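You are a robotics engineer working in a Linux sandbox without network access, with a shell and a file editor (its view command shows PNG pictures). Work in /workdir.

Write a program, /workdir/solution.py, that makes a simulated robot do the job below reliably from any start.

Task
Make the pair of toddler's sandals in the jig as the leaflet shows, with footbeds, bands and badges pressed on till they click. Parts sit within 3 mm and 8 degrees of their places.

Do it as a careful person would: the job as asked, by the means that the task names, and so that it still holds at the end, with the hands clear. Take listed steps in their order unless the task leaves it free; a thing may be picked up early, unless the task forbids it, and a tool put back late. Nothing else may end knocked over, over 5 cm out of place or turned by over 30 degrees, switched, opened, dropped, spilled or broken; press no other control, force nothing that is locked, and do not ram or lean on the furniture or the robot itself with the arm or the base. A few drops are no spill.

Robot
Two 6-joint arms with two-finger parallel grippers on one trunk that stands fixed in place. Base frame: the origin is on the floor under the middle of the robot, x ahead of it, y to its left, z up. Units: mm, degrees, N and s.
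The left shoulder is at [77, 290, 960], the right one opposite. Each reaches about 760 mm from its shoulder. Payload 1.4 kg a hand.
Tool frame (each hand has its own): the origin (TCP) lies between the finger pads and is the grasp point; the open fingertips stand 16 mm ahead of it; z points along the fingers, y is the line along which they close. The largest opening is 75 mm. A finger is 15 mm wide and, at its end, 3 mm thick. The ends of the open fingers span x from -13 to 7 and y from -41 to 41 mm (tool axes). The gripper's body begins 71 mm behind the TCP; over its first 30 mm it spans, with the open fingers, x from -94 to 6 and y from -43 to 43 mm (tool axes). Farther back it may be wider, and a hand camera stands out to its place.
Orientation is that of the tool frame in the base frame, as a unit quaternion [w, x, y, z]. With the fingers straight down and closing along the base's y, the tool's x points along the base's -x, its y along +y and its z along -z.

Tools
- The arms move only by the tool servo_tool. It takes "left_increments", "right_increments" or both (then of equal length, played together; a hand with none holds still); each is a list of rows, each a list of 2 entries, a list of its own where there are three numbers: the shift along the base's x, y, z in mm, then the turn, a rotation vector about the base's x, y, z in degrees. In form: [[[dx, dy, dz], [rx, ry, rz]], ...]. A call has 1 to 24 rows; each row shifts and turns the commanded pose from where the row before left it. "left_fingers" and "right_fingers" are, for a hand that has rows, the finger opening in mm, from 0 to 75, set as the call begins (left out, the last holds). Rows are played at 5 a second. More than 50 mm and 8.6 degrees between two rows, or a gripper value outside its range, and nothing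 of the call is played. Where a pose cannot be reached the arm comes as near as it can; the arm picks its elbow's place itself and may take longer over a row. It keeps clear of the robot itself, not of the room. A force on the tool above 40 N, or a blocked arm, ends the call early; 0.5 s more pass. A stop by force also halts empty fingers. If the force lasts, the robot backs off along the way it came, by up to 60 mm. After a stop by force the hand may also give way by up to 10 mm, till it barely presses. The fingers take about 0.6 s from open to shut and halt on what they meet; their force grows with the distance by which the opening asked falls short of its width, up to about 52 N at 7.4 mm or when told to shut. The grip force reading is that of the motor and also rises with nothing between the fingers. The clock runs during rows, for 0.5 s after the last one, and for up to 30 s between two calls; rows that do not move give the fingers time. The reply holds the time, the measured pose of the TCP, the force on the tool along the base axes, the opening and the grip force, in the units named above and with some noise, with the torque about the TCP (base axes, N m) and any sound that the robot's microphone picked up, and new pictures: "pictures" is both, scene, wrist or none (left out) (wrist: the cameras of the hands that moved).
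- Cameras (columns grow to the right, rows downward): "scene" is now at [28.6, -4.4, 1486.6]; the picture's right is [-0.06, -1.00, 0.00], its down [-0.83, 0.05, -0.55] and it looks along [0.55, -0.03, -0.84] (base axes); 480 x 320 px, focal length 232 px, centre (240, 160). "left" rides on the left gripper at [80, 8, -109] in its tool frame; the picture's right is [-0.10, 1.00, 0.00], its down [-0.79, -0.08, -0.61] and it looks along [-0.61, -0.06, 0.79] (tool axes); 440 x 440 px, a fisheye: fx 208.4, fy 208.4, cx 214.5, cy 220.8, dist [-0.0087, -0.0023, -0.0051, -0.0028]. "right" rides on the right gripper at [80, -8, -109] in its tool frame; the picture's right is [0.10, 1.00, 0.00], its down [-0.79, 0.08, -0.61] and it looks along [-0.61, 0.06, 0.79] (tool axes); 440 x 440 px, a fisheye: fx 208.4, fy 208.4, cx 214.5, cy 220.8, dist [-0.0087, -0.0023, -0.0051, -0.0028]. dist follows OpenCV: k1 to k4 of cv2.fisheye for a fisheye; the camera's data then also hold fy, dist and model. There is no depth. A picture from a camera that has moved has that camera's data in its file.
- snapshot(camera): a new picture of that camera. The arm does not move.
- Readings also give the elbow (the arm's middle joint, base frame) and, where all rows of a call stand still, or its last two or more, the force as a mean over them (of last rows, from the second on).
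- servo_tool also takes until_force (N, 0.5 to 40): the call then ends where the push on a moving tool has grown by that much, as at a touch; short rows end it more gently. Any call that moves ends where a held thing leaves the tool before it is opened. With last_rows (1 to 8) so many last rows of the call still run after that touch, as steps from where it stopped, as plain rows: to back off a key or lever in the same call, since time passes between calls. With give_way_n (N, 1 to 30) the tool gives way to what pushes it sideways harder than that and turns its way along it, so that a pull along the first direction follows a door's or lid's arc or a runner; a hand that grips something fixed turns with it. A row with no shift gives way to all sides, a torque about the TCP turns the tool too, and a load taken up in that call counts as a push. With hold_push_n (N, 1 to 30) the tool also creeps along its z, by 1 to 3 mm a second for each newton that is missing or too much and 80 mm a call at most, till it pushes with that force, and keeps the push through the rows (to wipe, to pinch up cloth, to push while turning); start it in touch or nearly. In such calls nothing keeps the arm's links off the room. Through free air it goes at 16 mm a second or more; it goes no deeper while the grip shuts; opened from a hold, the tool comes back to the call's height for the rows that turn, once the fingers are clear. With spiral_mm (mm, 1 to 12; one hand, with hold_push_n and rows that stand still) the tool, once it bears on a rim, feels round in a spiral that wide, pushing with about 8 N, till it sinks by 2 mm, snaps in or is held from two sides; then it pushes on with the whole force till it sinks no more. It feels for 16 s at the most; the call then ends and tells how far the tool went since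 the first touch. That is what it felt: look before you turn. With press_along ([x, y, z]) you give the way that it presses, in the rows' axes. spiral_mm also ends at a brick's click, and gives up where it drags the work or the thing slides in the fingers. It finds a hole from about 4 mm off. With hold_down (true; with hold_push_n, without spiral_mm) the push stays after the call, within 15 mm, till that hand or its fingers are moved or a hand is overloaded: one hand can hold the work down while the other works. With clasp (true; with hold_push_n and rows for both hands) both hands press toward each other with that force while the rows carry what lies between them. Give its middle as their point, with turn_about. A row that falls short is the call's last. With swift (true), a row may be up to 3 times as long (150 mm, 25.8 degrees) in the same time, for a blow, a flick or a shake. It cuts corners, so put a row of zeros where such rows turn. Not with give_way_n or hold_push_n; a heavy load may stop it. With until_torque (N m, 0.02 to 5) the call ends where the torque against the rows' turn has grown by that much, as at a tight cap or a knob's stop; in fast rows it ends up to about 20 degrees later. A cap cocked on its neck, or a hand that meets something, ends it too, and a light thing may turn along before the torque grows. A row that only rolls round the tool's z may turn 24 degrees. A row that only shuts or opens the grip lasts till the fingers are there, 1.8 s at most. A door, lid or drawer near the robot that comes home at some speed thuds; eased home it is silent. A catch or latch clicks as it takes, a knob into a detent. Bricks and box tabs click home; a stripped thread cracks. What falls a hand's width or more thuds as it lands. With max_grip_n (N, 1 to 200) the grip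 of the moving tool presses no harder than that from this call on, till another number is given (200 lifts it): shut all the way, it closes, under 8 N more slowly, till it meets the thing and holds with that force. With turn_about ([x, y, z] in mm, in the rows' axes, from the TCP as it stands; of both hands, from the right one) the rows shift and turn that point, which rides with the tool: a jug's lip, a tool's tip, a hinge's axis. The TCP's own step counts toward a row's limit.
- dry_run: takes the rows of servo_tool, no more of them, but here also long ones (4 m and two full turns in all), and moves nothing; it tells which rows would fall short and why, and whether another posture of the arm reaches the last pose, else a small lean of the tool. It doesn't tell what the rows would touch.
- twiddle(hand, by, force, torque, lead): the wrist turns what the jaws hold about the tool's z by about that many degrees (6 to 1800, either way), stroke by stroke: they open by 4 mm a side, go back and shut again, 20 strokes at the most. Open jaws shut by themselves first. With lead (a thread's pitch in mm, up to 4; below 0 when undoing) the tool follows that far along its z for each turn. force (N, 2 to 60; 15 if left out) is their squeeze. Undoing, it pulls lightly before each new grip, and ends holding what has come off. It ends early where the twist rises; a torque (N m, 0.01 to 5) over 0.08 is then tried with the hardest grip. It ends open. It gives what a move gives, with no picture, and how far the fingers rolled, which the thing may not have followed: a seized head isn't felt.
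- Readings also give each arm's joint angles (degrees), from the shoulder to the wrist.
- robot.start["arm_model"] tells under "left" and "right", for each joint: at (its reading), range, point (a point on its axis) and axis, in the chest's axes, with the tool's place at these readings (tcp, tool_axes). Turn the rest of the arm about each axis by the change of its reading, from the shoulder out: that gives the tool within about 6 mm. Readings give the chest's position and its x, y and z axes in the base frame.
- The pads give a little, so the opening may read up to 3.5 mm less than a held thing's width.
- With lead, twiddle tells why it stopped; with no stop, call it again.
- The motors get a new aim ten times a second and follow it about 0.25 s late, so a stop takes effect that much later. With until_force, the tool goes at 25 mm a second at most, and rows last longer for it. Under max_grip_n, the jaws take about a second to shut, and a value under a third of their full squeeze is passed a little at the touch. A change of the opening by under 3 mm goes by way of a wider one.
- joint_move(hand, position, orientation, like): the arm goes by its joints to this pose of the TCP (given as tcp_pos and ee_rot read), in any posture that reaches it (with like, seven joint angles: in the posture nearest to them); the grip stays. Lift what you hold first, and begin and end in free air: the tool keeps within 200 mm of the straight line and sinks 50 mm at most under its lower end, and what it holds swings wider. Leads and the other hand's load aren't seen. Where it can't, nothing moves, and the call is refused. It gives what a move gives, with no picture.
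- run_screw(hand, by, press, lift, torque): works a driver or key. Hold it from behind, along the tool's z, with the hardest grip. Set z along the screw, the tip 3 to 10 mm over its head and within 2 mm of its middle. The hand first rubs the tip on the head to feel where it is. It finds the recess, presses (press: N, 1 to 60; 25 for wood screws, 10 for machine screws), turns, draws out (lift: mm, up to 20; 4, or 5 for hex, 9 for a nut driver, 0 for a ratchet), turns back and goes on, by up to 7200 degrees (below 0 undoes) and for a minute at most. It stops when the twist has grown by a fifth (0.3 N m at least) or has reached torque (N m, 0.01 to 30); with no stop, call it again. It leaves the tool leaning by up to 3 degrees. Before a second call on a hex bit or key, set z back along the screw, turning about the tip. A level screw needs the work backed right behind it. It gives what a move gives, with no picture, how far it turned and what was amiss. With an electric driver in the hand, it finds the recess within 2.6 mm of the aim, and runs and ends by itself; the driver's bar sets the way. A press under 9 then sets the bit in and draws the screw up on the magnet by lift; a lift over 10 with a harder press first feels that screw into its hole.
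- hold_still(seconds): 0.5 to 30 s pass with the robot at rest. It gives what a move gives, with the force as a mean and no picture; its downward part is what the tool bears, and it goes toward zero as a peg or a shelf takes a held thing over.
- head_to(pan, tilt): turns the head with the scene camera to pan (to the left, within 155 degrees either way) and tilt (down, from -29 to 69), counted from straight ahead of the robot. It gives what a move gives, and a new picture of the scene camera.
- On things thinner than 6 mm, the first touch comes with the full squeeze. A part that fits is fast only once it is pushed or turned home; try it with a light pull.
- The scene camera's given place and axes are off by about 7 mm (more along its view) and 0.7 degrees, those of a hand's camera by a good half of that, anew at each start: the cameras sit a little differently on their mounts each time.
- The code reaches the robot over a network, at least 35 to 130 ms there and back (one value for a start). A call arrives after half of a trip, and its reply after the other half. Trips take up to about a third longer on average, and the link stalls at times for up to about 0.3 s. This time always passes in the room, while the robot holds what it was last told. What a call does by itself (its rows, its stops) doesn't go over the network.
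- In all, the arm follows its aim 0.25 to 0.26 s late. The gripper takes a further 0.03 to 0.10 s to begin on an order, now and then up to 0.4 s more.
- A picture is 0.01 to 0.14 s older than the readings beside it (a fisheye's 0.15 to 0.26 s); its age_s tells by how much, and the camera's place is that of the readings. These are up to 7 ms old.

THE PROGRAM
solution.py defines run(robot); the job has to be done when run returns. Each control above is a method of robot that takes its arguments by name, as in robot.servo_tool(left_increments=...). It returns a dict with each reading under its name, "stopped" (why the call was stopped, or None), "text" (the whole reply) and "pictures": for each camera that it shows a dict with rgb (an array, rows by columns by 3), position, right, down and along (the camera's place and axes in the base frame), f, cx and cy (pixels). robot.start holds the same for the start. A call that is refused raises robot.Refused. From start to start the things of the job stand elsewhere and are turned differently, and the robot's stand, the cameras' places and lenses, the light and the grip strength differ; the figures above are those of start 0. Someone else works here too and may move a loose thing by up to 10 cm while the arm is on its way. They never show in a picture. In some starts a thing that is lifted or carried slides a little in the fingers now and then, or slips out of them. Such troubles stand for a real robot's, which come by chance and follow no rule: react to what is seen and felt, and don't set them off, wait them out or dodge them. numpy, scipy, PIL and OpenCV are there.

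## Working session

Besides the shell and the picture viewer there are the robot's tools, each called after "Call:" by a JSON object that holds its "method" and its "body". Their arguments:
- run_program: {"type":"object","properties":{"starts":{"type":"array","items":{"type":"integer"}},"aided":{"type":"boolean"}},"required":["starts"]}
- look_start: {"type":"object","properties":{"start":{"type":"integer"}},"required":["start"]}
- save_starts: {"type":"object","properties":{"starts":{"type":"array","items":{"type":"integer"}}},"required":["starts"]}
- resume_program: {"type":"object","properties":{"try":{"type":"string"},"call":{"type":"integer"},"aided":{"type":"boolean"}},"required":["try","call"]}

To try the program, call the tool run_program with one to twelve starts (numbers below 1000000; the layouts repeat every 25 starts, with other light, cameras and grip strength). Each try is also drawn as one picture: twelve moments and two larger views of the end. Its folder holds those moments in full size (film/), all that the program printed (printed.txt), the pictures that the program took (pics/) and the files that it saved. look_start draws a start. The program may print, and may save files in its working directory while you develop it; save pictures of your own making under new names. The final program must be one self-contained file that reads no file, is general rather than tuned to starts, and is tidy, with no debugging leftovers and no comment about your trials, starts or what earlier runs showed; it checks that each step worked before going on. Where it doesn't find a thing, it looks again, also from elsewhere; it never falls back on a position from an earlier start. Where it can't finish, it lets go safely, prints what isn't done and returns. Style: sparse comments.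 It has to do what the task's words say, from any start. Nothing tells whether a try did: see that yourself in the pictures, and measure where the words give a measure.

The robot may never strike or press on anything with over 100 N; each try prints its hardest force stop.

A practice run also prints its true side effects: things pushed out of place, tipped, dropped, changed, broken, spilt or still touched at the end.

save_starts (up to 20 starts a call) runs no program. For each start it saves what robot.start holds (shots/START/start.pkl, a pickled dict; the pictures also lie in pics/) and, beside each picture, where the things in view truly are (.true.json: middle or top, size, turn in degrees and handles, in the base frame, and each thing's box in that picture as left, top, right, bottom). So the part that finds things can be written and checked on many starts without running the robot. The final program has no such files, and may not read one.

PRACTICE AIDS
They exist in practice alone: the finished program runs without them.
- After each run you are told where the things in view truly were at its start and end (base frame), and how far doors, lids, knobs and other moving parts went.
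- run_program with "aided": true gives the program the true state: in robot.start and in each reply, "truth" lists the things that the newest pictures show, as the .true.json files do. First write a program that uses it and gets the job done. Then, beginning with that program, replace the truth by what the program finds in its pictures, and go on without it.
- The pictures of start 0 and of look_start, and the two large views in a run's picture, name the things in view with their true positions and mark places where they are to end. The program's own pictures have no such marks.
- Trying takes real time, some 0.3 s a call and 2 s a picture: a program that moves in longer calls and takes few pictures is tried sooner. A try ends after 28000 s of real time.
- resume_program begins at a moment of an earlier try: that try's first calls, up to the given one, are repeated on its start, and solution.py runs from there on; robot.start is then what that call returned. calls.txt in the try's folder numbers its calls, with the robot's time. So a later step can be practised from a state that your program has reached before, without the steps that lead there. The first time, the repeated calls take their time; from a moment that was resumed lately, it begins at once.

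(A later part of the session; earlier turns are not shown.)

```bash
cd /workdir && cat src/e_parts.py src/f_bench.py
```

```text
# ---------------------------------------------------------------- the parts list

LEANS = (12, 20, 4, 28, -5, 34, 40, 45, -14, 49, 55)
Grip = collections.namedtuple('Grip', 'x y yaw width tips final', defaults=[True])


class Grasp:
    """A grip with the fingers at one lean; T is the tool's pose in the piece's frame."""

    def __init__(self, grip, lean):
        self.width, self.tips, self.final, self.lean = grip.width, grip.tips, grip.final, lean
        T = hand_pose((grip.x, grip.y, 0), grip.yaw, lean) @ pose(-PINCH)
        self.T = lifted(T, grip.tips - put(T, TIP_CORNERS)[:, 2].min())
        self.opening = min(grip.width + 18, 75)


class Piece(Part):
    """A part of the sandals: where it belongs on its support, and how it is handled.

    entry is how far above its seat it first meets the support. A grip that is not final only
    serves to move it about the bench. handles are points on its top to press or drag it by.
    """

    def __init__(self, belief, name, shape, support, seat, entry, grips, handles=((0, 0),), clicks=False):
        super().__init__(belief, name, shape)
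        self.support, self.seat, self.entry, self.clicks = support, seat, entry, clicks
        self.grasps = [Grasp(grip, lean) for lean in LEANS for grip in grips]
        self.handles = np.array([(x, y, shape.height) for x, y in handles])
        self.side = 1 if name.startswith('left') else -1
        self.last_seen = self.ground = None
        self.covered = self.swapped = False

    def goal(self):
        return self.support.pose() @ self.seat

    def stack(self):
        """The piece and all that it will rest on."""
        return [self] + (self.support.stack() if isinstance(self.support, Piece) else [self.support])

    def lose(self):
        self.last_seen = self.centre()
        self.base = self.holder = None


def parts_list(belief, jig):
    """The pieces in the leaflet's order."""
    steps = [[] for _ in range(6)]
    for side, word, low, high, badge in ((1, 'left', 'orange', 'teal', ('star', 'yellow', 5, 6.5)),
                                         (-1, 'right', 'teal', 'orange', ('flower', 'purple', 6, 8.3))):
        def add(step, name, *details, **options):
            steps[step].append(Piece(belief, f'{word} {name}', *details, **options))
            return steps[step][-1]

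        def waist(tips):
            return [Grip(-30, 0, yaw, 64.5, tips) for yaw in (0, 180)]

        handles = [(6, 0), (52, -20 * side), (-83, 0), (6, 26), (6, -26), (-42, 20), (-42, -20)]
        sole = add(0, 'sole', foot_shape('white', SOLE_HEIGHT, POCKETS, side), jig,
                   at(SEAT_X, side * SEAT_Y, PLATE_HEIGHT), RIM_HEIGHT, waist(8.5), handles)
        for name, shape, x, grips in (('light module', MODULE, MODULE_X, [(0, 30), (90, 22)]),
                                      ('squeaker', SQUEAKER, SQUEAKER_X, [(0, 16)]),
                                      ('heel cushion', CUSHION, CUSHION_X, [(0, 26)])):
            add(1, name, shape, sole, at(x, 0, SOLE_HEIGHT - POCKET), POCKET,
                [Grip(0, 0, yaw, width, POCKET + 1) for yaw, width in grips])
        bed = add(2, 'footbed', foot_shape('blue', BED_HEIGHT, SLOTS, side), sole, at(0, 0, SOLE_HEIGHT), 9,
                  waist(3), handles, clicks=True)
        for step, name, shape, x, span, tips in (
                (3, 'low band', band_shape(low, 69, 46, 29.4), LOW_X, 69, 16),
                (4, 'high band', band_shape(high, 60, 58, 37.7, [circle(0, 0, 4, 16)]), HIGH_X, 60, 23)):
            band = add(step, name, shape, bed, at(x, 0, BED_HEIGHT - TAB), TAB,
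                       [Grip(0, 0, 0, span, tips), Grip(0, -6, 90, 28, shape.height - 15, False)], clicks=True)
        add(5, f'{badge[0]} badge', badge_shape(*badge[1:]), band, at(0, 0, band.shape.height - 6), 6,
            [Grip(0, 0, yaw, 21, 7.5) for yaw in (0, 180)], clicks=True)
    return [piece for step in steps for piece in step]


# ---------------------------------------------------------------- the bench

WALL = 540.0
BADGE_SPACING = 61.0
Sighting = collections.namedtuple('Sighting', 'score shape T weight')


class Bench:
    """What is known about the jig and the things around it, and the looking that tells it."""

    def __init__(self, robot):
        self.robot, self.belief = robot, Belief()
        self.arms = [Arm(robot, self.belief, name) for name in ('left', 'right')]
        self.pieces, self.fixed, self.obstacles = [], [], {}
        self.busy = self.jig = self.leaflet = None

    def park(self, arm):
        self.go(arm, arm.rest, width=75)

    def go(self, arm, T, **options):
        """Take the hand to T, round the leaflet; a load is carried low, a bare hand goes over everything."""
        load = put(arm.held.local(), arm.held.shape.samples[::4, :3]) if arm.held else np.zeros((0, 3))
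        points = np.vstack([hand_points(round(arm.width) if arm.held else 75), load])
        things = self.things([arm.held])
        top = max([put(where, shape.corners)[:, 2].max() for shape, where in things] + [TABLE + 65])

        def rise(P):
            placed = put(P, points)
            if not arm.held:
                return max(top + 25 - placed[:, 2].min(), 0)
            return 20 + (relief[tuple(np.clip(np.int32(placed[:, :2].T / 5 + 200), 0, 399))] - placed[:, 2]).max()

        relief = np.full((400, 400), TABLE)
        for shape, where in things if arm.held else ():
            corners = put(where, shape.corners)
            mask = cv2.fillConvexPoly(np.zeros((400, 400), np.uint8), cv2.convexHull(np.int32(corners[:, 1::-1] / 5 + 200)), 1)
            relief = np.maximum(relief, cv2.dilate(mask, cv2.getStructuringElement(cv2.MORPH_ELLIPSE, (11, 11))) * corners[:, 2].max())
        arm.travel(T, rise, lambda P: self.inside(put(P, points)) > 15, **options)

    def inside(self, points):
        """How far the points keep from the wall and the leaflet."""
        if self.jig is None:
            return np.inf
        return min(WALL - put(inv(self.jig), points)[:, 1].max(), LEAFLET.distance(self.leaflet, points) - 6)

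    def use(self, arm):
        """Get the other arm out of the way."""
        if self.busy not in (None, arm):
            self.park(self.busy)
        self.busy = arm

    def find_jig(self):
        for pan in (None, 0, 25, -25):
            reply = self.robot.snapshot(camera='scene') if pan is None else self.robot.head_to(pan=pan, tilt=58)
            rgb = reply['pictures']['scene']['rgb'] + 1.0
            view = View(reply['pictures']['scene'], np.median(rgb / rgb.sum(axis=2, keepdims=True), axis=(0, 1)))
            score, T = self.match_plate(view, [])
            if score > 0.7:
                return self.set_jig(T, view)
        raise Trouble('the jig is not in sight')

    def match_plate(self, view, solids):
        found = [match_blob(view, blob, PLATE, EYE, TABLE, solids) for blob in view.blobs('wood', True) if blob.sum() > 600]
        score, T = max(found, key=lambda item: item[0], default=(0, EYE))
        return score, at(*T[:3, 3], wrap(heading(T), 180))

    def set_jig(self, T, view):
        self.jig = T
        self.fixed = [Part(self.belief, 'jig', PLATE, T)]
        self.fixed += [Part(self.belief, 'rim', rim_shape(side), T @ at(SEAT_X, side * SEAT_Y, PLATE_HEIGHT))
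                       for side in (1, -1)]
        self.pieces = parts_list(self.belief, self.fixed[0])
        self.obstacles = {NEXT_JOB: T}
        for arm in self.arms:
            arm.pivot = T
        self.arms[0].rest = hand_pose((270, min(T[1, 3] + WALL - 130, 480), 1020), 10, 8)
        # The leaflet's stand is what hides the bench behind the jig.
        grid = np.mgrid[0:view.light.shape[1]:2, 0:view.light.shape[0]:2].reshape(2, -1).T
        x, y = put(inv(T), view.on_level(grid, TABLE))[:, :2].T
        grid = grid[(x > 120) & (x < 340) & (np.abs(y) < 330)]
        rays, seen = view.rays(grid), view.like('table')[grid[:, 1], grid[:, 0]] < 0.5
        p = climb(lambda p: overlap(LEAFLET.blocks(T @ at(p[0], p[1], 0, p[2]), view.T[:3, 3], rays), seen),
                  np.array([255.0, 0, 0]), (2, 3, 0.6), (4,) * 7 + (2, 2, 2, 1, 1, 1))[1]
        self.leaflet = T @ at(p[0], p[1], 0, p[2])

    def viewpoint(self, arm, point, distance, swing, lean, roll=0.0):
        """A tool pose whose camera has the point in clear view, below the fingers."""
        back = np.array([0.24, 0, -0.97]) * distance - (80, 0, -109)
        return hand_pose(point, arm.bearing(point) + swing, lean, roll) @ pose(back)

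    def calibrate(self, arm):
        """Learn the camera's mount from the fingers and the arm's errors from views of the jig."""
        self.use(arm)
        centre = put(self.jig, (-10, 0, PLATE_HEIGHT))
        views = [self.viewpoint(arm, centre, *choice) for choice in itertools.product(
            (280, 240), (0, -35, 35, -70, 70), (5, 15, 25, 35, 45), (0, -12, 12))]
        views = [T for T in views if arm.reaches(T, 10) and T[2, 3] > TABLE + 115 and self.room(T, 75, []) > 40]
        for k in range(6):
            T = views[0] if k == 0 else max(views, key=lambda T: arm.doubt(T) - 8 * T[2, 2])
            self.go(arm, T)
            view = arm.snapshot()
            if k < 2:
                track(arm, view, [], reaches=(12, 10, 8, 6, 4, 3, 2, 2), fingers=True)
            if k == 0:
                score, T = self.match_plate(view, arm.solids())
                if score > 0.6:
                    self.belief.x[arm.stand] += gap(T, self.jig)
            track(arm, view, self.fixed[:1], self.fixed, reaches=(24, 18, 12, 8, 6, 4, 3, 2))
            track(arm, view, self.fixed[1:], fingers=k > 1)

    def known(self):
        return [piece for piece in self.pieces if piece.base is not None]

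    def things(self, ignore):
        return [(p.shape, p.pose()) for p in self.known() + self.fixed[:1] if p not in ignore] + list(self.obstacles.items())

    def room(self, T, width, things):
        """How far a hand at T keeps from the wall, the leaflet, the bench and the things on it."""
        points = put(T, hand_points(round(width)))
        gaps = [self.inside(points), points[hand_points(round(width))[:, 2] < -30, 2].min() - TABLE]
        return min(gaps + [shape.distance(where, points) for shape, where in things
                           if size(put(where, shape.middle) - T[:3, 3]) < 170 + shape.radius])

    def space(self, shape, T, things):
        """How far a shape that lies at T keeps from the things around it and from the bench's edges."""
        def outline(shape, T):
            return put(T, shape.samples[::3, :3]) * (1, 1, 0) + (0, 0, TABLE + 5)

        points = outline(shape, T)
        x, y, _ = put(inv(self.jig), points).T
        gaps = [self.inside(points), x.min() + 240, 510 - y.max()]
        for other, where in things:
            if size(put(where, other.middle) - T[:3, 3]) < other.radius + shape.radius + 50:
                gaps += [other.distance(where, points), shape.distance(T, outline(other, where))]
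        return min(gaps)

    def look_at(self, point, distance, arm=None):
        """Bring a camera to where it sees the point well; returns that arm and the view."""
        near = sorted(self.arms, key=lambda a: abs(point[1] - 300 * a.side) - 150 * (a is self.busy))
        for arm in [arm] if arm else near:
            for farther, lean, swing in itertools.product((0, 50, 110), (8, 16, 24, 32, 40, 48), (0, -25, 25, -50, 50)):
                T = self.viewpoint(arm, point, distance + farther, swing, lean)
                if arm.reaches(T, 8) and T[2, 3] > TABLE + 75 and self.room(T, 75, self.things([])) > 20:
                    self.use(arm)
                    self.go(arm, T, width=75)
                    return arm, arm.snapshot()
        raise Trouble('no camera gets a view of that place')

    def on_bench(self, point):
        x, y, _ = put(inv(self.jig), point)
        return -260 < x < 300 and -535 < y < 530 and LEAFLET.distance(self.leaflet, [point]) > -5

    def sightings(self, arm, view, shapes, near=None, within=np.inf):
        """For each blob in the view that no known piece explains, the shapes that it may be."""
        found, solids, eye = [], arm.solids(), view.T[:3, 3]
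        for colour in sorted({shape.colour for shape in shapes}):
            known = [(p.shape, p.pose()) for p in self.known() if p.shape.colour == colour]
            for blob in view.blobs(colour, colour not in ('teal', 'orange')):
                pixels = np.argwhere(blob)[:, ::-1]
                point = view.on_level(pixels.mean(axis=0), TABLE + 15)
                area = len(pixels) * (size(point - eye) / view.focal[0]) ** 2
                if not self.on_bench(point) or (near is not None and size(point[:2] - near[:2]) > within):
                    continue
                if hidden(eye, view.rays(pixels[::len(pixels) // 60 + 1]), np.inf, known).mean() > 0.3:
                    continue
                for shape in shapes:
                    if shape.colour == colour and 0.2 < area / shape.radius ** 2 < 5:
                        score, T = match_blob(view, blob, shape, EYE, TABLE + shape.floor, solids)
                        rays = put(T, shape.corners) - eye
                        shown = np.mean(view.shows(view.project(eye + rays)) & ~hidden(eye, rays, 1, solids))
                        if score > 0.5:
                            found.append(Sighting(score, shape, T, shown ** 3 * (350 / size(T[:3, 3] - eye)) ** 2))
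        return found

    def survey(self):
        """Look over the whole bench and give each missing piece the blob that fits it best."""
        found, wanted = [], [piece for piece in self.pieces if piece.base is None]
        for y, x in ((380, -130), (380, 110), (170, 110), (130, -130), (-130, -130), (-170, 110), (-390, 110), (-390, -130)):
            arm, view = self.look_at(put(self.jig, (x, y, 0)), 300)
            found += self.sightings(arm, view, {piece.shape for piece in wanted})
        places = []
        for item in sorted(found, key=lambda item: -item.weight * item.score ** 6):
            same = [place for place in places if place[0].shape.colour == item.shape.colour
                    and size(place[0].T[:2, 3] - item.T[:2, 3]) < 14 + 0.45 * item.shape.radius]
            same[0].append(item) if same else places.append([item])
        flowers = [place[0].T[:2, 3] for place in places if place[0].shape.colour == 'purple']
        offers = []
        for (k, place), piece in itertools.product(enumerate(places), wanted):
            items = [item for item in place if item.shape is piece.shape]
            if items:
                T = items[0].T
                score = sum(item.score * item.weight for item in items) / (sum(item.weight for item in items) + 0.05)
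                if piece.shape.floor:
                    # The badges stand side by side in their holder.
                    score += 0.3 * any(abs(size(T[:2, 3] - flower) - BADGE_SPACING) < 9 for flower in flowers)
                offers.append((score + 2e-5 * piece.side * put(inv(self.jig), T[:3, 3])[1], k, piece, T))
        taken = set()
        for score, k, piece, T in sorted(offers, key=lambda offer: -offer[0]):
            if score > 0.45 and not {k, piece} & taken:
                taken |= {k, piece}
                self.sight(piece, T)
                say('survey', piece.name, score, T[:3, 3], heading(T))
        badges = [piece.centre() for piece in self.known() if piece.shape.floor]
        if len(badges) == 2 and HOLDER not in self.obstacles:
            self.obstacles[HOLDER] = at(*np.mean(badges, axis=0)[:2], TABLE, heading(self.jig))

    def sight(self, piece, T):
        if piece.shape.floor:
            T = at(*T[:3, 3], heading(self.jig))
        piece.locate(T, (6, 6, 0.2, 0.1, 0.1, 8 * bool(piece.shape.period)))
        piece.ground = TABLE + (HOLDER.height if piece.shape.floor else 0)

    def resight(self, arm, view, piece):
        """Look for a missing piece near where it was."""
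        found = self.sightings(arm, view, [piece.shape], piece.last_seen, 190)
        best = max(found, key=lambda item: item.score * item.weight ** 0.1, default=None)
        say('resight', piece.name, [(round(item.score, 2), round(item.weight, 2), item.T[:3, 3]) for item in found])
        if best and best.score > 0.65 and best.weight > 0.3:
            self.sight(piece, best.T)

    def find(self, piece):
        if piece.last_seen is not None:
            self.resight(*self.look_at(piece.last_seen, 280), piece)
        if piece.base is None:
            self.survey()
        if piece.base is None:
            raise Trouble(f'the {piece.name} is not in sight')

    def notice(self, arm, view):
        """Keep up with loose pieces that someone has moved."""
        eye = view.T[:3, 3]
        for piece in [p for p in self.known() if not p.done and not p.holder]:
            points = put(piece.pose(), (piece.shape.samples[::2, :3] - piece.shape.middle) * 0.85 + piece.shape.middle)
            pixels = view.project(points)
            solids = arm.solids() + [(p.shape, p.pose()) for p in self.known() if p is not piece]
            shown = view.shows(pixels) & ~hidden(eye, points - eye, 1, solids)
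            if shown.mean() > 0.7 and size(piece.centre() - eye) < 300:
                if sample(view.like(piece.shape.colour), pixels[shown]).mean() < 0.08:
                    say('gone', piece.name)
                    piece.lose()
                    self.resight(arm, view, piece)

    def tell_apart(self, arm, view, piece):
        """Swap the places of two like-coloured pieces if this one is in truth the other."""
        for other in self.pieces:
            if other.shape.colour == piece.shape.colour and other is not piece and not other.done:
                here, piece.base = piece.base, None
                found = self.sightings(arm, view, [piece.shape, other.shape], here[:3, 3], 45)
                piece.base = here
                say('apart', piece.name, [(item.shape is piece.shape, round(item.score, 3)) for item in found])
                best = max(found, key=lambda item: item.score + 0.015 * (item.shape is piece.shape), default=None)
                if best and best.shape is other.shape and best.score > 0.75 and not piece.swapped:
                    piece.lose() if other.base is None else self.sight(piece, other.pose())
                    self.sight(other, best.T)
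                    piece.swapped = True
                    raise Trouble(f'that is the {other.name}')

    def confirm(self, arm, view, piece):
        """Fit a loose piece to the view, where it is believed to lie or else where its colour shows."""
        for least in (0.7, 0.5):
            saved = self.belief.save()
            parts = [piece] + self.fixed[:int(size(piece.centre()[:2] - self.jig[:2, 3]) < 260)]
            share = track(arm, view, parts, self.known() + self.fixed, (9, 6, 4, 3, 2, 2))[piece] or 0
            say('confirm', piece.name, share, piece.centre())
            if share > least:
                return
            self.belief.restore(saved)
            piece.lose()
            if least > 0.5:
                self.resight(arm, view, piece)
            if piece.base is None:
                raise Trouble(f'the {piece.name} is not where it was')

    def refit(self, arm, view, piece, sigma):
        """Fit a piece that may have shifted by about sigma; returns the share of its edges found."""
        others = [] if piece.holder else self.known()
        saved, back = self.belief.save(), (arm.tool() if piece.holder else EYE)[:3, :3].T
        right = view.T[:3, 0]
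        across = unit(np.cross(piece.centre() - view.T[:3, 3], right))
        best = (track(arm, view, [piece], others, (3, 2, 2))[piece] or 0) + 0.1, self.belief.save(), None
        for shift, pitch in itertools.product((0, -3.5, 3.5, -7, 7), (0,) if piece.shape.small else (0, -9, 9)):
            if best[0] > 0.9 + 0.1 * (shift == pitch == 0):
                break
            self.belief.restore(saved)
            # The outline of a small piece tells next to nothing of its tilt.
            self.belief.loosen(piece.cells, np.minimum(sigma, (9, 9, 9, 0.5, 0.5, 9)) if piece.shape.small else sigma)
            self.belief.x[piece.cells] += np.r_[back @ across * shift, back @ right * pitch]
            share = track(arm, view, [piece], others, (7, 4, 3, 2))[piece] or 0
            best = max(best, (share, self.belief.save(), (shift, pitch)), key=lambda fit: fit[0])
        self.belief.restore(best[1])
        say('refit', piece.name, best[0], best[2], self.belief.x[piece.cells])
        return best[0]
```

```bash
cd /workdir && cat src/g_plan.py src/h_work.py
```

```text
# ---------------------------------------------------------------- planning

class Planner(Bench):
    """Chooses arms, grasps and spots."""

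    def cost(self, arm, T, width, things, margin=5.0):
        """How awkward it is to have the hand at T; infinite where it cannot be there."""
        if size(T[:2, 3] - self.arms[arm.side > 0].rest[:2, 3]) < 260 + 2 * margin:
            return np.inf
        if not (arm.reaches(T, margin) and arm.reaches(lifted(T, 55), margin)):
            return np.inf
        room = self.room(T, width, things)
        q, span = arm.joints(T)
        return np.inf if room < margin / 4 - 0.5 else 6 / np.clip(room, 0.5, 12) + (q[5] / 110) ** 2 + max(span - 480, 0) / 30

    def cheapest(self, arm, piece, where, G, width, things, margin=5.0):
        """The least cost of holding the piece at a place with the tool at G, and the twin pose that has it."""
        return min(((self.cost(arm, where @ twin @ G, width, things, margin), twin) for twin in piece.shape.twins()),
                   key=lambda item: item[0])

    def around(self, piece):
        """What the hand must keep clear of at the piece."""
        return self.things(piece.stack() if size(piece.pose()[:3, 3] - piece.goal()[:3, 3]) < 25 else [piece])

    def holds(self, piece, where, things, choices=None):
        """The costs of the arms and grasps that can have the piece at a place."""
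        costs = {(arm, grasp): self.cheapest(arm, piece, where, grasp.T, grasp.opening, things)[0] + abs(grasp.lean - 14) / 30
                 for arm, grasp in choices or itertools.product(self.arms, piece.grasps)}
        return {choice: cost for choice, cost in costs.items() if cost < np.inf}

    def spots(self, piece):
        """Free places on the bench where the piece can lie, the handiest first."""
        here, things = piece.centre()[:2], self.things([piece])
        places = [here] + [put(self.jig, (x, y, 0))[:2] for x in range(-200, 161, 30) for y in range(-450, 451, 30)]
        places.sort(key=lambda p: size(p - here) / 4 + size(p - self.jig[:2, 3]) / 4
                    + abs(np.hypot(p[0] - 60, abs(p[1]) - 300) - 390))
        for place, yaw in itertools.product(places, range(0, piece.shape.period or 1, 20)):
            if self.space(piece.shape, at(*place, TABLE, yaw), things) > 14:
                yield at(*place, TABLE, yaw)

    def plan(self, piece):
        """An arm and a grasp for the piece, and a spot where it must be taken anew, if any."""
        takes = self.holds(piece, piece.pose(), self.around(piece))
        gives = self.holds(piece, piece.goal(), self.things(piece.stack()),
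                           [(arm, grasp) for arm in self.arms for grasp in piece.grasps if grasp.final])
        plans = [(takes[choice] + gives[choice], *choice, None) for choice in takes if choice in gives]
        if takes and gives and min([plan[0] for plan in plans], default=np.inf) > 9:
            choices = sorted(takes, key=takes.get)[:8] + sorted(gives, key=gives.get)[:5]
            for spot in itertools.islice(self.spots(piece), 700):
                costs = self.holds(piece, spot, self.things([piece]), choices)
                first = [(takes[choice] + costs[choice], *choice) for choice in costs if choice in takes]
                second = [gives[choice] + costs[choice] for choice in costs if choice in gives]
                if first and second:
                    cost, arm, grasp = min(first, key=lambda item: item[0])
                    plans.append((cost + min(second) + 3, arm, grasp, spot))
                if len(plans) > 14:
                    break
        return min(plans, key=lambda plan: plan[0], default=[None])[1:]

    def pointing(self, point, things, way=STILL[:3]):
        """The best arm and pose to put the shut fingertips on a point and draw them along a way."""
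        best = np.inf, None, None
        for arm, lean, spin, swing in itertools.product(self.arms, (8, 22, 35, 46, 55, 62), (0, 90, -90), (0, -45, 45, -90, 90)):
            penalty = lean / 25 + abs(swing) / 60 + abs(spin) / 90
            if penalty < best[0]:
                T = hand_pose(point, arm.bearing(point) + swing, lean) @ pose((0, 0, -TIP), (0, 0, spin))
                T = lifted(T, point[2] - put(T, TIP_CORNERS)[:, 2].min())
                cost = penalty + max(self.cost(arm, P, 0, things) for P in (T, pose(way) @ T))
                best = min(best, (cost, arm, T), key=lambda item: item[0])
        return best

    def plan_drag(self, piece):
        """A handle, a way, an arm and its pose that pull the piece to where a hand can take it."""
        things, start, plans = self.things([piece]), piece.pose(), []
        least = min(6, self.space(piece.shape, start, things) - 1)
        home = np.array([430, 300 * np.sign(start[1, 3]), 0])
        toward = unit((home - start[:3, 3]) * (1, 1, 0))
        for handle, turn in itertools.product(piece.handles, (0, -25, 25, -50, 50)):
            step, T, way = put(at(0, 0, 0, turn), toward * 10), start, np.zeros(3)
            while size(way) < 125:
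                moved = dragged(T, handle, piece.shape.middle, piece.shape.radius / 2, step)
                if self.space(piece.shape, moved, things) < least:
                    break
                T, way = moved, way + step
            if size(way) > 15:
                takes = self.holds(piece, T, things)
                ease = min(takes.values()) - len(takes) / 4 if takes else 20 + size(T[:2, 3] - home[:2]) / 10
                plans.append((ease, handle, way, T))
        for _, handle, way, end in sorted(plans, key=lambda plan: plan[0]):
            _, arm, T = self.pointing(put(start, handle), things, way)
            if arm:
                return arm, inv(start) @ T, way, end
        raise Trouble(f'the {piece.name} is out of reach')


# ---------------------------------------------------------------- the work

HOVER = 22.0
IN_HAND = (0.6, 0.25, 0.6, 0.5, 0.6, 0.5)
SLIDE = (2.5, 0.3, 2.5, 0.5, 4, 0.5)
SEATED = (0.5, 0.5, 0.4, 0.2, 0.2, 0.5)
ATTEMPTS = 12


class Worker(Planner):
    """Picks the pieces, sets them in their places and presses them home."""

    def clicks(self):
        return sum(arm.clicks for arm in self.arms)

    def approach(self, arm, piece, G, height, width):
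        """Bring the hand over a loose piece and look that it is still there."""
        T = piece.pose() @ G
        self.use(arm)
        self.go(arm, lifted(T, height), width=width)
        view = arm.snapshot()
        if not piece.shape.small:
            self.tell_apart(arm, view, piece)
        self.check_place(arm, view, piece)
        self.notice(arm, view)
        if self.cost(arm, piece.pose() @ G, width, self.around(piece), 1) == np.inf:
            raise Trouble(f'the {piece.name} needs another grasp')

    def check_place(self, arm, view, piece):
        before = piece.pose()
        self.confirm(arm, view, piece)
        # Of the poses that look alike, keep the one that the grasp was chosen for.
        piece.base = piece.base @ min(piece.shape.twins(), key=lambda twin: size(gap(before, piece.pose() @ twin)[3:]))
        moved = gap(before, piece.pose())
        if size(moved[:3]) > 20 or size(moved[3:]) > 20:
            raise Trouble(f'the {piece.name} has been moved')

    def pick(self, piece, arm, grasp):
        G = self.cheapest(arm, piece, piece.pose(), grasp.T, grasp.opening, self.around(piece))[1] @ grasp.T
        above = piece.shape.height - grasp.tips

        def sink(height):
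            if arm.move(lifted(piece.pose() @ G, height), until_force=14):
                raise Trouble(f'the fingers met something beside the {piece.name}')

        self.approach(arm, piece, G, above + HOVER, grasp.opening)
        sink(above + 5)
        if piece.shape.small and piece.ground and grasp.lean < 47:
            # A picture tells little about how far off a small thing is, so the fingertips feel for the bench.
            if arm.feel_down(arm.tips() - piece.ground + 12):
                say('touch', arm.tips() - piece.ground)
                if abs(arm.tips() - piece.ground) > 7:
                    raise Trouble(f'the fingers met something beside the {piece.name}')
                self.belief.measure(lambda x: arm.tips(x) - piece.ground, 0.35)
            self.check_place(arm, arm.snapshot(), piece)
        else:
            self.check_place(arm, arm.snapshot(), piece)
            arm.settle(lifted(piece.pose() @ G, above + 4), 1.2)
            sink(0)
        arm.settle(piece.pose() @ G, 0.9)
        arm.play([STILL], width=0)
        say('grip', arm.width, grasp.width, gap(arm.tool(), piece.pose() @ G))
        if not -5 < arm.width - grasp.width < 3:
            arm.play([STILL], width=grasp.opening)
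            piece.lose()
            raise Trouble(f'the fingers missed the {piece.name}')
        # The pads centre the piece and square it up; it keeps its place along them.
        off = gap(pose(PINCH), inv(arm.tool()) @ piece.pose() @ G @ pose(PINCH)) * (1, 0, 1, 0, 1, 0)
        piece.locate(nudge(pose(PINCH), off) @ pose(-PINCH) @ inv(G), IN_HAND, arm)
        arm.held, arm.holding = piece, arm.width
        arm.shift((0, 0, 22))
        self.check_hold(arm)

    def check_hold(self, arm):
        piece = arm.held
        if piece and arm.width < arm.holding - 7:
            piece.lose()
            arm.held = None
            raise Trouble(f'the {piece.name} slipped out')

    def watch(self, arm, reaches=(5, 4, 3, 2, 2)):
        """Look at the held piece and at the work under it."""
        self.check_hold(arm)
        view = arm.snapshot()
        if arm.held and self.refit(arm, view, arm.held, SLIDE) < 0.4:
            raise Trouble(f'the {arm.held.name} sits badly in the fingers')
        parts = self.fixed + [p for p in self.pieces if p.done and not (p.shape.small or p.covered)]
        shares = track(arm, view, parts, self.known(), reaches)
        say('watch', {p.name: s and round(float(s), 2) for p, s in shares.items()}, self.belief.x[arm.local])
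        return view

    def release(self, arm):
        piece = arm.held
        arm.unload()
        piece.locate(piece.pose(), (1.5, 1.5, 1.5, 2, 2, 2))
        arm.held = None
        arm.play([STILL], width=arm.width + 14)
        arm.shift((0, 0, put(piece.pose(), piece.shape.corners)[:, 2].max() + 16 - arm.tips()))

    def set_down(self, piece, spots):
        """Lay the held piece on the first of the spots that is free and within reach."""
        arm = piece.holder
        for spot in spots:
            def cheapest():
                return self.cheapest(arm, piece, spot, inv(piece.local()), min(arm.width + 14, 75), self.things([piece]), 2)

            if cheapest()[0] == np.inf:
                continue
            where = spot @ cheapest()[1]
            self.go(arm, lifted(where, 25) @ inv(piece.local()))
            self.notice(arm, self.watch(arm))
            if self.space(piece.shape, where, self.things([piece])) > 5 and cheapest()[0] < np.inf:
                arm.move(lifted(where, 6) @ inv(piece.local()), until_force=14)
                self.check_hold(arm)
                arm.feel_down(20)
                self.release(arm)
                return self.sight(piece, at(*piece.pose()[:2, 3], TABLE, heading(piece.pose())))
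        raise Trouble(f'there is no free spot for the {piece.name}')

    def drag(self, piece):
        arm, G, way, end = self.plan_drag(piece)
        say('drag', piece.name, arm.name, way, end[:3, 3], heading(end), arm.joints(piece.pose() @ G)[0])
        self.approach(arm, piece, G, 30, 0)
        arm.settle(lifted(piece.pose() @ G, 6), 1.2)
        arm.feel_down(18)
        count = int(size(way) / 6)
        arm.push(5, [np.r_[way / count, 0, 0, 0]] * count)
        say('dragged', arm.force, arm.tips())
        arm.shift((0, 0, 35))
        piece.lose()
        piece.last_seen = put(end, piece.shape.middle)

    def insert(self, piece):
        arm, clicks = piece.holder, self.clicks()

        def cheapest():
            cost, twin = self.cheapest(arm, piece, piece.goal(), inv(piece.local()), min(arm.width + 14, 75),
                                       self.things(piece.stack()), 1)
            if cost == np.inf:
                raise Trouble(f'the {piece.name} cannot be put in as it is held')
            return twin

        def target(height):
            return lifted(piece.goal() @ twin, height) @ inv(piece.local())

        def proud():
            """How far its highest corner stands above where it belongs."""
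            corners = piece.shape.corners
            return (put(piece.pose(), corners) - put(piece.goal() @ twin, corners))[:, 2].max()

        def home():
            self.check_hold(arm)
            if not piece.clicks and (proud() > 2 or not piece.shape.small):
                self.watch(arm)
            say('   miss', gap(piece.goal() @ twin, piece.pose()), proud(), arm.force, self.clicks() - clicks)
            return self.clicks() > clicks if piece.clicks else proud() < 2.8

        def twist(angle):
            arm.push(14, [np.array([0, 0, 0, 0, 0, angle * k / 3]) for k in (1, 1, 1, -1, -1, -1)])

        def centre():
            arm.settle(target(piece.entry + 3), 0.8, point=piece.local()[:3, 3])

        efforts = [lambda: arm.feel_down(proud() + 9, stray=2),
                   lambda: arm.push(16 if piece.clicks else 8, [STILL], spiral_mm=3)]
        if not piece.shape.small:
            efforts += [lambda: twist(2.5), lambda: twist(-2.5)]
        twin = cheapest()
        self.go(arm, target(piece.entry + HOVER))
        self.watch(arm, (9, 6, 4, 3, 2, 2))
        for _ in range(4):
            twin = cheapest()
            arm.move(target(piece.entry + 6), until_force=14)
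            self.watch(arm)
            centre()
            say('   near', gap(piece.goal() @ twin, piece.pose()))
            for effort in efforts:
                if size(gap(piece.goal(), piece.pose())[:2]) > 2 and proud() > piece.entry - 3:
                    arm.unload()
                    centre()
                effort()
                if home():
                    return self.release(arm)
            if piece.clicks and proud() < piece.entry - 5 and size(gap(piece.goal(), piece.pose())[:2]) < 2.5:
                return self.release(arm)
            arm.unload()
            arm.shift((0, 0, piece.entry + 8))
            self.watch(arm)
        raise Trouble(f'the {piece.name} does not go in')

    def inspect(self, arm, piece):
        """Whether the piece is seen to sit in its place."""
        for part in piece.stack()[1:-1]:
            self.belief.loosen(part.cells, (0.4, 0.4, 0.1, 0, 0, 0.25))
        piece.done = False
        view = self.watch(arm)
        piece.locate(piece.goal(), SEATED)
        share = self.refit(arm, view, piece, (2, 2, 2, 3, 3, 3 * bool(piece.shape.period)))
        off = size(put(piece.pose(), piece.shape.corners) - put(piece.goal(), piece.shape.corners)).max()
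        say('inspect', piece.name, share, off, gap(piece.goal(), piece.pose()))
        piece.ground = None
        if share < 0.4:
            piece.lose()
            raise Trouble(f'the {piece.name} is not in its place')
        return off < 3

    def press(self, piece):
        """Push a piece home with the shut fingertips; returns the arm that did."""
        clicks, things = self.clicks(), self.things(piece.stack())
        for handle in piece.handles[:3]:
            _, arm, T = self.pointing(put(piece.pose(), handle), things)
            if arm:
                G = inv(piece.pose()) @ T
                self.use(arm)
                self.go(arm, lifted(T, 20), width=0)
                self.watch(arm)
                arm.settle(lifted(piece.pose() @ G, 5), 1.0)
                arm.feel_down(18)
                for options in ({'force': 18}, {'force': 25, 'spiral_mm': 2}) if piece.clicks else ({'force': 6, 'spiral_mm': 2},):
                    if self.clicks() == clicks:
                        arm.push(**options)
                say('pressed', piece.name, arm.force, self.clicks() - clicks)
                arm.unload()
                arm.shift((0, 0, 30), width=0)
                arm.play([STILL], width=60)
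                if self.clicks() > clicks or not piece.clicks:
                    return

    def fasten(self, last):
        """Press pieces again till each that should have clicked has, and none has come undone."""
        pieces = [p for p in self.pieces[::-1] if p.clicks and (p.done or p is last)]
        for piece in sorted(pieces, key=lambda p: p.side != last.side):
            if self.clicks() < len(pieces):
                self.press(piece)
        self.arms[0].clicks -= max(self.clicks() - len(pieces), 0)
        return self.clicks() == len(pieces)

    def advance(self, piece):
        """Take the next step that brings the piece nearer to its place."""
        if piece.base is None:
            self.find(piece)
        plan = self.plan(piece)
        if not plan:
            return self.drag(piece)
        arm, grasp, spot = plan
        say('plan', piece.name, arm.name, grasp.lean, grasp.width, spot is not None and (spot[:3, 3], heading(spot)))
        self.pick(piece, arm, grasp)
        if spot is not None:
            return self.set_down(piece, [spot])
        self.insert(piece)
        if piece.clicks:
            piece.locate(piece.goal(), SEATED)
            fast = self.fasten(piece)
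            self.inspect(self.busy, piece)
        else:
            fast = self.inspect(arm, piece)
            if not fast:
                self.press(piece)
                fast = self.inspect(self.busy, piece)
        piece.done = fast
        if fast and piece.shape.colour == 'blue':
            piece.support.covered = True

    def recover(self):
        """Get the hands empty and off the bench."""
        for arm in self.arms:
            try:
                self.check_hold(arm)
                if arm.tips() < TABLE + 80:
                    arm.unload()
                    arm.shift((0, 0, 30))
                if arm.held:
                    self.set_down(arm.held, self.spots(arm.held))
            except Trouble as trouble:
                print(trouble)

    def fit(self, piece):
        for _ in range(ATTEMPTS):
            try:
                if any(arm.held for arm in self.arms):
                    raise Trouble('a hand is not empty')
                self.advance(piece)
            except Trouble as trouble:
                print(trouble)
                self.recover()
                if 'sight' in str(trouble) and _ > 3:
                    break
            if piece.done:
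                return
        raise Trouble(f'the {piece.name} could not be fitted')

    def prepare(self):
        for arm in self.arms:
            self.park(arm)
        self.find_jig()
        self.park(self.arms[0])
        for arm in self.arms[::-1]:
            self.calibrate(arm)
        self.survey()

    def finish(self):
        """Let go of whatever is still held and take both hands away."""
        self.recover()
        for arm in self.arms:
            try:
                if arm.held:
                    arm.feel_down(arm.tips() - TABLE)
                    self.release(arm)
                self.park(arm)
            except (Trouble, self.robot.Refused) as trouble:
                print(trouble)


def run(robot):
    worker = Worker(robot)
    try:
        worker.prepare()
        for piece in worker.pieces:
            worker.fit(piece)
    except (Trouble, robot.Refused) as trouble:
        print(trouble)
    worker.finish()
    left = [piece.name for piece in worker.pieces if not piece.done]
    print('Not fitted: ' + (', '.join(left) or 'everything') if left or not worker.pieces else 'Both sandals are made.')


def say(*words):
    print(*(round(float(w), 2) if isinstance(w, float) else w for w in words))
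```

```bash
cd /workdir && cat solution.py && echo ------- && cat sol_dev.py && echo ------ && cat exp.py && echo ----- && cat build.py && echo ---- && cat dbg.py && echo ---- && cat t19.py && cat show.py calls.py
```

```text
import sys; sys.path.insert(0,'/workdir')
from exp import *
def truth(r,arm,name):
    o=r.snapshot(camera=arm.name);return [(t['centre'],t['yaw'],t['tilt']) for t in o['truth'] if t['name']==name]
def stroke(W,r,p,name,local,lean,spin,width,way,force,depth=0):
    try:
        if p.base is None:W.find(p)
        arm=W.arms[p.side<0];point=put(p.pose(),local)
        T=hand_pose(point,arm.bearing(point),lean)@pose((0,0,-TIP),(0,0,spin));T=lifted(T,point[2]-put(T,TIP_CORNERS)[:,2].min());G=inv(p.pose())@T
        print('STROKE',p.name,local,lean,spin,width,way,force,'reach',arm.reaches(T),W.room(T,width,[]))
        W.use(arm);W.go(arm,lifted(T,25),width=width);W.check_place(arm,arm.snapshot(),p);print('  before',truth(r,arm,name))
        arm.settle(lifted(p.pose()@G,5),1.0);arm.feel_down(5+(depth or 12));print('  tips',arm.tips(),arm.force)
        way=np.r_[way,0.];n=int(size(way)/6)
        if force:arm.push(force,[STILL]*3+[np.r_[way/n,0,0,0]]*n)
        else:arm.shift(way,pace=8)
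        print('  after tips',arm.tips(),arm.force);arm.shift((0,0,35));print('  after',truth(r,arm,name))
        p.lose()
    except Trouble as e:print(e);W.recover()
@harness
def run(W,r):
    s=int(os.getcwd().split('start')[1]);P={p.name:p for p in W.pieces}
    if s==25:
        p=P['right footbed'];n='right sandal footbed'
        for lean,spin,width,f,way in((20,0,0,2,(-25,0)),(20,0,0,6,(-25,0)),(20,0,0,15,(-25,0)),(20,0,20,6,(-25,0)),(45,90,0,5,(-25,0)),(45,0,0,5,(25,0)),(45,0,0,5,(-25,0))):
            stroke(W,r,p,n,(5,0,14),lean,spin,width,way,f)
        stroke(W,r,P['left light module'],'light module',(0,0,16),45,90,0,(-30,0),3)
        stroke(W,r,P['left light module'],'light module',(0,0,16),20,0,0,(-30,0),3)
    elif s==50:
        p=P['left footbed'];n='left sandal footbed'
        near=min([(28,31,14),(28,-31,14)],key=lambda h:put(p.pose(),h)[0])
        stroke(W,r,p,n,near,50,90,0,(-40,0),4)
        stroke(W,r,p,n,near,45,-90,0,(-40,0),4)
        stroke(W,r,P['left sole'],'left sandal sole',(-62,0,18),25,0,0,(-60,0),0,4)
        stroke(W,r,P['right footbed'],'right sandal footbed',(85,10,10),45,90,0,(-50,0),0,1)
        stroke(W,r,P['left light module'],'light module',(17,0,11),45,90,0,(-40,0),0,1)
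    else:
        try:
            for p in W.pieces:
                if not p.done:dump(W,r,p.name);W.fit(p)
        except Trouble as e:print('GAVE UP',e)
        dump(W,r,'end');W.finish()
-------
import sys; sys.path.insert(0,'/workdir')
from exp import *
@harness
def run(W,r):
    try:
        for p in W.pieces:
            if not p.done:dump(W,r,p.name);W.fit(p)
    except Trouble as e:print('GAVE UP',e)
    dump(W,r,'end');W.finish()
------
import sys; sys.path.insert(0,'/workdir')
from dbg import *
import traceback,contextlib
def refresh(W):
    for p,q in zip(W.pieces,parts_list(Belief(),W.fixed[0])):
        for k,v in vars(q).items():
            if k in('shape','seat','entry','grasps','handles','clicks') or not hasattr(p,k):setattr(p,k,v)
def harness(body):
  def run(robot):
    r=Logged(robot)
    with open('out.txt','w',buffering=1) as f,contextlib.redirect_stdout(f):
      try:
        print('began',time.strftime('%H:%M:%S'),os.getcwd())
        if robot.start.get('time_s',1)>0:
            path=open('/workdir/resume.txt').read().strip();r.base=int(path[-8:-4]);W=load('/workdir/'+path,r);print('== checkpoint',r.base);refresh(W)
        else:
            W=Worker(r);W.prepare()
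        body(W,r)
      except Exception:traceback.print_exc(file=f)
      finally:r.save();print('ended',time.strftime('%H:%M:%S'),'cpu',time.process_time())
  return run
-----
import glob
open('/workdir/core.py','w').write(''.join(open(f).read() for f in sorted(glob.glob('/workdir/src/*.py'))))
----
import sys,pickle,time
sys.path.insert(0,'/workdir')
import core
from core import *
from PIL import Image
np.set_printoptions(precision=2,suppress=True,linewidth=190)
def tile(ims,cols,out='/workdir/v/a.png'):
    h=max(i.shape[0] for i in ims);w=max(i.shape[1] for i in ims)
    W=np.zeros((h*((len(ims)+cols-1)//cols),w*min(cols,len(ims)),3),np.uint8)
    for k,i in enumerate(ims): W[(k//cols)*h:(k//cols)*h+i.shape[0],(k%cols)*w:(k%cols)*w+i.shape[1]]=i
    Image.fromarray(W).save(out)
def overlay(arm,view,parts,k=2,fingers=False,others=()):
    im=cv2.resize(np.uint8(np.clip(view.image,0,255)),None,fx=k,fy=k,interpolation=cv2.INTER_CUBIC)
    E=[(p.shape.colour,p.pose(),visible_edges(view,p.shape,p.pose(),arm.solids()+[(o.shape,o.pose()) for o in (*parts,*others) if o is not p and o.name!='jig'])) for p in parts]
    if fingers:E.append(('dark',arm.tool(),finger_edges(arm.width)))
    for c,T,(P,D,O,S,W) in E:
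        if len(P)<2:continue
        uv,n=view.normals(put(T,P),D@T[:3,:3].T,O@T[:3,:3].T);d,f=view.seek_edges(uv,n,2,c,S)
        for u,nn,dd,ff in zip(uv,n,d,f):
            a=((u+.5)*k-.5)*8
            cv2.circle(im,tuple(np.int32(a)),7,(0,255,0) if ff else (255,0,255),-1,cv2.LINE_AA,3)
            if ff and abs(dd)>.35:cv2.line(im,tuple(np.int32(a)),tuple(np.int32(a+nn*dd*k*8*3)),(255,0,0),1,cv2.LINE_AA,3)
    return im[::-1,::-1]
class Fake:
    def __init__(s,start):s.start=start
    def snapshot(s,camera):return s.start
class Logged:
    """wraps the robot, keeps every call"""
    def __init__(s,r):s.base=0;s.r=r;s.start=r.start;s.Refused=r.Refused;s.n=0;s.f=open('log.pk','wb');pickle.dump(('start',{},r.start),s.f)
    def __getattr__(s,n):
        def f(**k):
            o=getattr(s.r,n)(**k);s.n+=1;pickle.dump((n,k,o),s.f);s.f.flush()
            ex=[l for l in o['text'].split('\n') if not l.startswith(('left_','right_','time_s','chest','head pan','left joints allow','right joints allow','pictures','stops so'))]
            if ex and n!='snapshot':print("   #",s.n+s.base,*[e.replace('the force on the tool changed by as much as was asked','force').split('; the commanded')[0][:300] for e in ex])
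            return o
        return f
    def save(s):s.f.close()
def truth_of(o):
    return {(t['name'],tuple(t['centre'])):t for t in o.get('truth',[])}
def report(B,start):
    sys.path.insert(0,'/workdir');from tab import things
    T=things(start%25);b=[t['centre'] for t in T if 'star' in t['name']][0];J=at(b[0]+176,b[1]+30.6,740)
    for p in B.pieces:
        if p.base is None:print(p.name,'NOT FOUND');continue
        M=J@inv(B.jig)@p.pose();c=put(M,p.shape.middle);key=p.name.split()[-1]
        C=[t for t in T if key in t['name'] and (key!='band' or p.shape.colour in t['name'] and p.name.split()[1] in t['name']) and (key not in('sole','footbed') or p.name.split()[0] in t['name']) and (key!='badge' or p.name.split()[1] in t['name'])]
        if not C:print(p.name,c,'no truth');continue
        t=min(C,key=lambda t:size(c-t['centre']));print(f'{p.name:20s} {p.score:.2f}',c-t['centre'],round(wrap(heading(M)-t['yaw']-90,p.shape.period or 1),1))
class Replay:
    def __init__(s,L):s.L=L;s.start=L[0][2];s.i=0;s.Refused=RuntimeError
    def __getattr__(s,n):
        def f(**k):
            s.i+=1
            if s.i>=len(s.L):raise EOFError
            assert s.L[s.i][0]==n,(s.i,n,s.L[s.i][0]);return s.L[s.i][2]
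        return f
import io,os,glob
def dump(W,r,tag):
    """checkpoint for resume_program"""
    class P(pickle.Pickler):
        def persistent_id(s,o):
            if o is r:return 'robot'
            for n in ('NEXT_JOB','PLATE','HOLDER','LEAFLET','MODULE','SQUEAKER','CUSHION','EYE'):
                if o is getattr(core,n):return n
    n=r.n+r.base
    with open(f'ck_{n:04d}.pkl','wb') as f:P(f).dump(W)
    print(f'== checkpoint {n} {tag}')
def load(path,r):
    class U(pickle.Unpickler):
        def persistent_load(s,k):return r if k=='robot' else getattr(core,k)
    return U(open(path,'rb')).load()
def wire(view,items,k=4,half=70,centre=None):
    im=cv2.resize(np.uint8(np.clip(view.image,0,255)),None,fx=k,fy=k,interpolation=cv2.INTER_CUBIC)
    for P,c in items:
        for u in view.project(P):
            if np.all(np.abs(u)<1000):cv2.circle(im,tuple(np.int32(((u+.5)*k-.5)*8)),6,c,-1,cv2.LINE_AA,3)
    im=im[::-1,::-1];c=np.int32((439-view.project(centre))*k) if centre is not None else np.array([222,225])*k
    c=np.clip(c,half*k,(440-half)*k)
    return np.ascontiguousarray(im[c[1]-half*k:c[1]+half*k,c[0]-half*k:c[0]+half*k])
def scene_wire(W,arm,view,k=4,half=70):
    items=[(put(arm.tool(),finger_edges(arm.width)[0]),(0,255,255))]
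    for p in W.known()+W.fixed:
        if size(p.centre()-arm.tool()[:3,3])<170:
            E=visible_edges(view,p.shape,p.pose(),arm.solids()+[(o.shape,o.pose()) for o in W.known() if o is not p])
            if len(E[0]):items.append((put(p.pose(),E[0]),(255,255,0) if p.holder else (255,0,255)))
    return wire(view,items,k,half)
def read_log(run):
    import re
    d=glob.glob(f'/workdir/runs/{run}*' if '_' not in run else f'/workdir/runs/{run}'.replace('_','_start') if 'start' not in run else f'/workdir/runs/{run}')[0]
    if os.path.exists(d+'/log.pkl'):L=pickle.load(open(d+'/log.pkl','rb'))
    else:
        L=[];f=open(d+'/log.pk','rb')
        try:
            while 1:L.append(pickle.load(f))
        except (EOFError,pickle.UnpicklingError):pass
    read_log.dir=d
    return L,int(re.search(r'checkpoint (\d+)',open(d+'/out.txt').read())[1]) if L[0][2].get('time_s',1)>0 else 0
def replay(run,ck,until,show=(),k=4,half=70,cols=3,step=None):
    """re-run the present code on a log from a checkpoint; overlays at the listed calls"""
    import re
    L,base=read_log(run);d=read_log.dir
    ims=[];last={}
    class R(Replay):
        def __getattr__(s,n):
            f=Replay.__getattr__(s,n)
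            def g(**kw):
                if s.i+base in show and last:
                    im=scene_wire(W,last['arm'],last['view'],k,half);cv2.putText(im,str(s.i+base),(4,18),0,.6,(255,255,0),2);ims.append(im)
                if s.i+base>=until:raise EOFError
                return f(**kw)
            return g
    r=R(L);r.i=ck-base
    W=load(f'{d}/ck_{ck:04d}.pkl',r) if ck else Worker(r)
    snap=Arm.snapshot
    def spy(a):
        v=snap(a);last.update(arm=a,view=v);return v
    Arm.snapshot=spy
    try:
        if step:step(W)
        else:
            if not ck:W.prepare()
            for p in W.pieces:
                if not p.done:W.fit(p)
    except EOFError:pass
    finally:Arm.snapshot=snap
    if ims:tile(ims,cols)
    return W,last,L,base
def true_state(W,o,start_truth):
    """compare beliefs with the truth in a reply"""
    if not o.get('truth') or W.jig is None:return {}
    b=[t['centre'] for t in start_truth if 'star' in t['name']]
    if not b:return {}
    J=at(b[0][0]+176,b[0][1]+30.6,740)@inv(W.jig);out={}
    for p in W.known():
        key=p.name.split()[-1]
        C=[t for t in o['truth'] if key in t['name'] and (key!='band' or p.shape.colour in t['name'] and p.name.split()[1] in t['name']) and (key not in('sole','footbed') or p.name.split()[0] in t['name']) and (key!='badge' or p.name.split()[1] in t['name']) and (key!='module' or 'light' in t['name'])]
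        if not C:continue
        M=J@p.pose();c=put(M,p.shape.middle);t=min(C,key=lambda t:size(c-t['centre']))
        out[p]=f"err {np.round(c-t['centre'],1)} yaw {wrap(heading(M)-t['yaw']-90,p.shape.period or 1):.0f} tilt {np.degrees(np.arccos(min(M[2,2],1))):.0f}/{t['tilt']} z {t['centre'][2]:.0f}"
    return out
def spy_truth(get):
    """print the true error after each fit; get() gives the worker and the start's truth"""
    snap=Arm.snapshot;last={}
    def spy(a):
        r=a.robot;f=r.snapshot
        class R:
            def snapshot(s,**k):last['o']=f(**k);return last['o']
        a.robot=R()
        try:return snap(a)
        finally:a.robot=r
    Arm.snapshot=spy
    for name in('refit','confirm'):
        def wrapf(g):
            def h(W,arm,view,piece,*a,**k):
                try:return g(W,arm,view,piece,*a,**k)
                finally:
                    t=true_state(W,last['o'],get()).get(piece)
                    if t:print('      TRUE',t)
            return h
        setattr(Bench,name,wrapf(getattr(Bench,name)))
----
from dbg import *
from tab import things
run,ck,until=sys.argv[1],int(sys.argv[2]),int(sys.argv[3])
spy_truth(lambda:things(int(run.split('_')[1])%25))
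show=[int(x) for x in sys.argv[4].split(',')] if len(sys.argv)>4 else []
replay(run,ck,until,show,*[int(x) for x in sys.argv[5:]])
import sys,pickle,glob,cv2,numpy as np
from PIL import Image
# show.py run from to [cols] [zoom] [half]
from dbg import read_log
L,base=read_log(sys.argv[1])
a,b=int(sys.argv[2]),int(sys.argv[3]);cols,k,h=[float(x) for x in (sys.argv[4:]+['4','2','100'][len(sys.argv[4:]):])];h=int(h);cols=int(cols)
ims=[]
for i,(n,kw,r) in enumerate(L):
    if a<=i+base<=b and n in('snapshot','head_to') and i:
        for c,p in r['pictures'].items():
            im=p['rgb']
            if c!='scene':im=im[::-1,::-1][max(225-h,0):225+h,max(222-h,0):222+h]
            im=cv2.resize(np.ascontiguousarray(im),None,fx=k,fy=k,interpolation=cv2.INTER_CUBIC);cv2.putText(im,f'{i+base} {c[0]}',(4,18),0,.6,(255,255,0),2);ims.append(im)
H=max(i.shape[0] for i in ims);Wd=max(i.shape[1] for i in ims)
W=np.zeros((H*((len(ims)+cols-1)//cols),Wd*min(cols,len(ims)),3),np.uint8)
for j,i in enumerate(ims): W[(j//cols)*H:(j//cols)*H+i.shape[0],(j%cols)*Wd:(j%cols)*Wd+i.shape[1]]=i
Image.fromarray(W).save('v/a.png')
import sys,glob
sys.path.insert(0,'/workdir')
from dbg import *
np.set_printoptions(precision=1,suppress=True,linewidth=220)
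L,base=read_log(sys.argv[1])
for i in range(int(sys.argv[2]),int(sys.argv[3])+1):
    n,k,o=L[i-base]
    if n!='servo_tool':print(i,n);continue
    a='left' if 'left_increments' in k else 'right';R=np.array([r[0]+r[1] for r in k[a+'_increments']])
    print(i,a[0],len(R),R.sum(0),{x:y for x,y in k.items() if 'incr' not in x and x!='press_along'},'->',o[a+'_tcp_pos'],'q',np.array(o[a+'_joint angles'])[[0,1,3,4,5,6]],'F',o[a+'_force'],'w',o[a+'_width'],o.get('heard') or '',(o['stopped'] or '')[:18])
```

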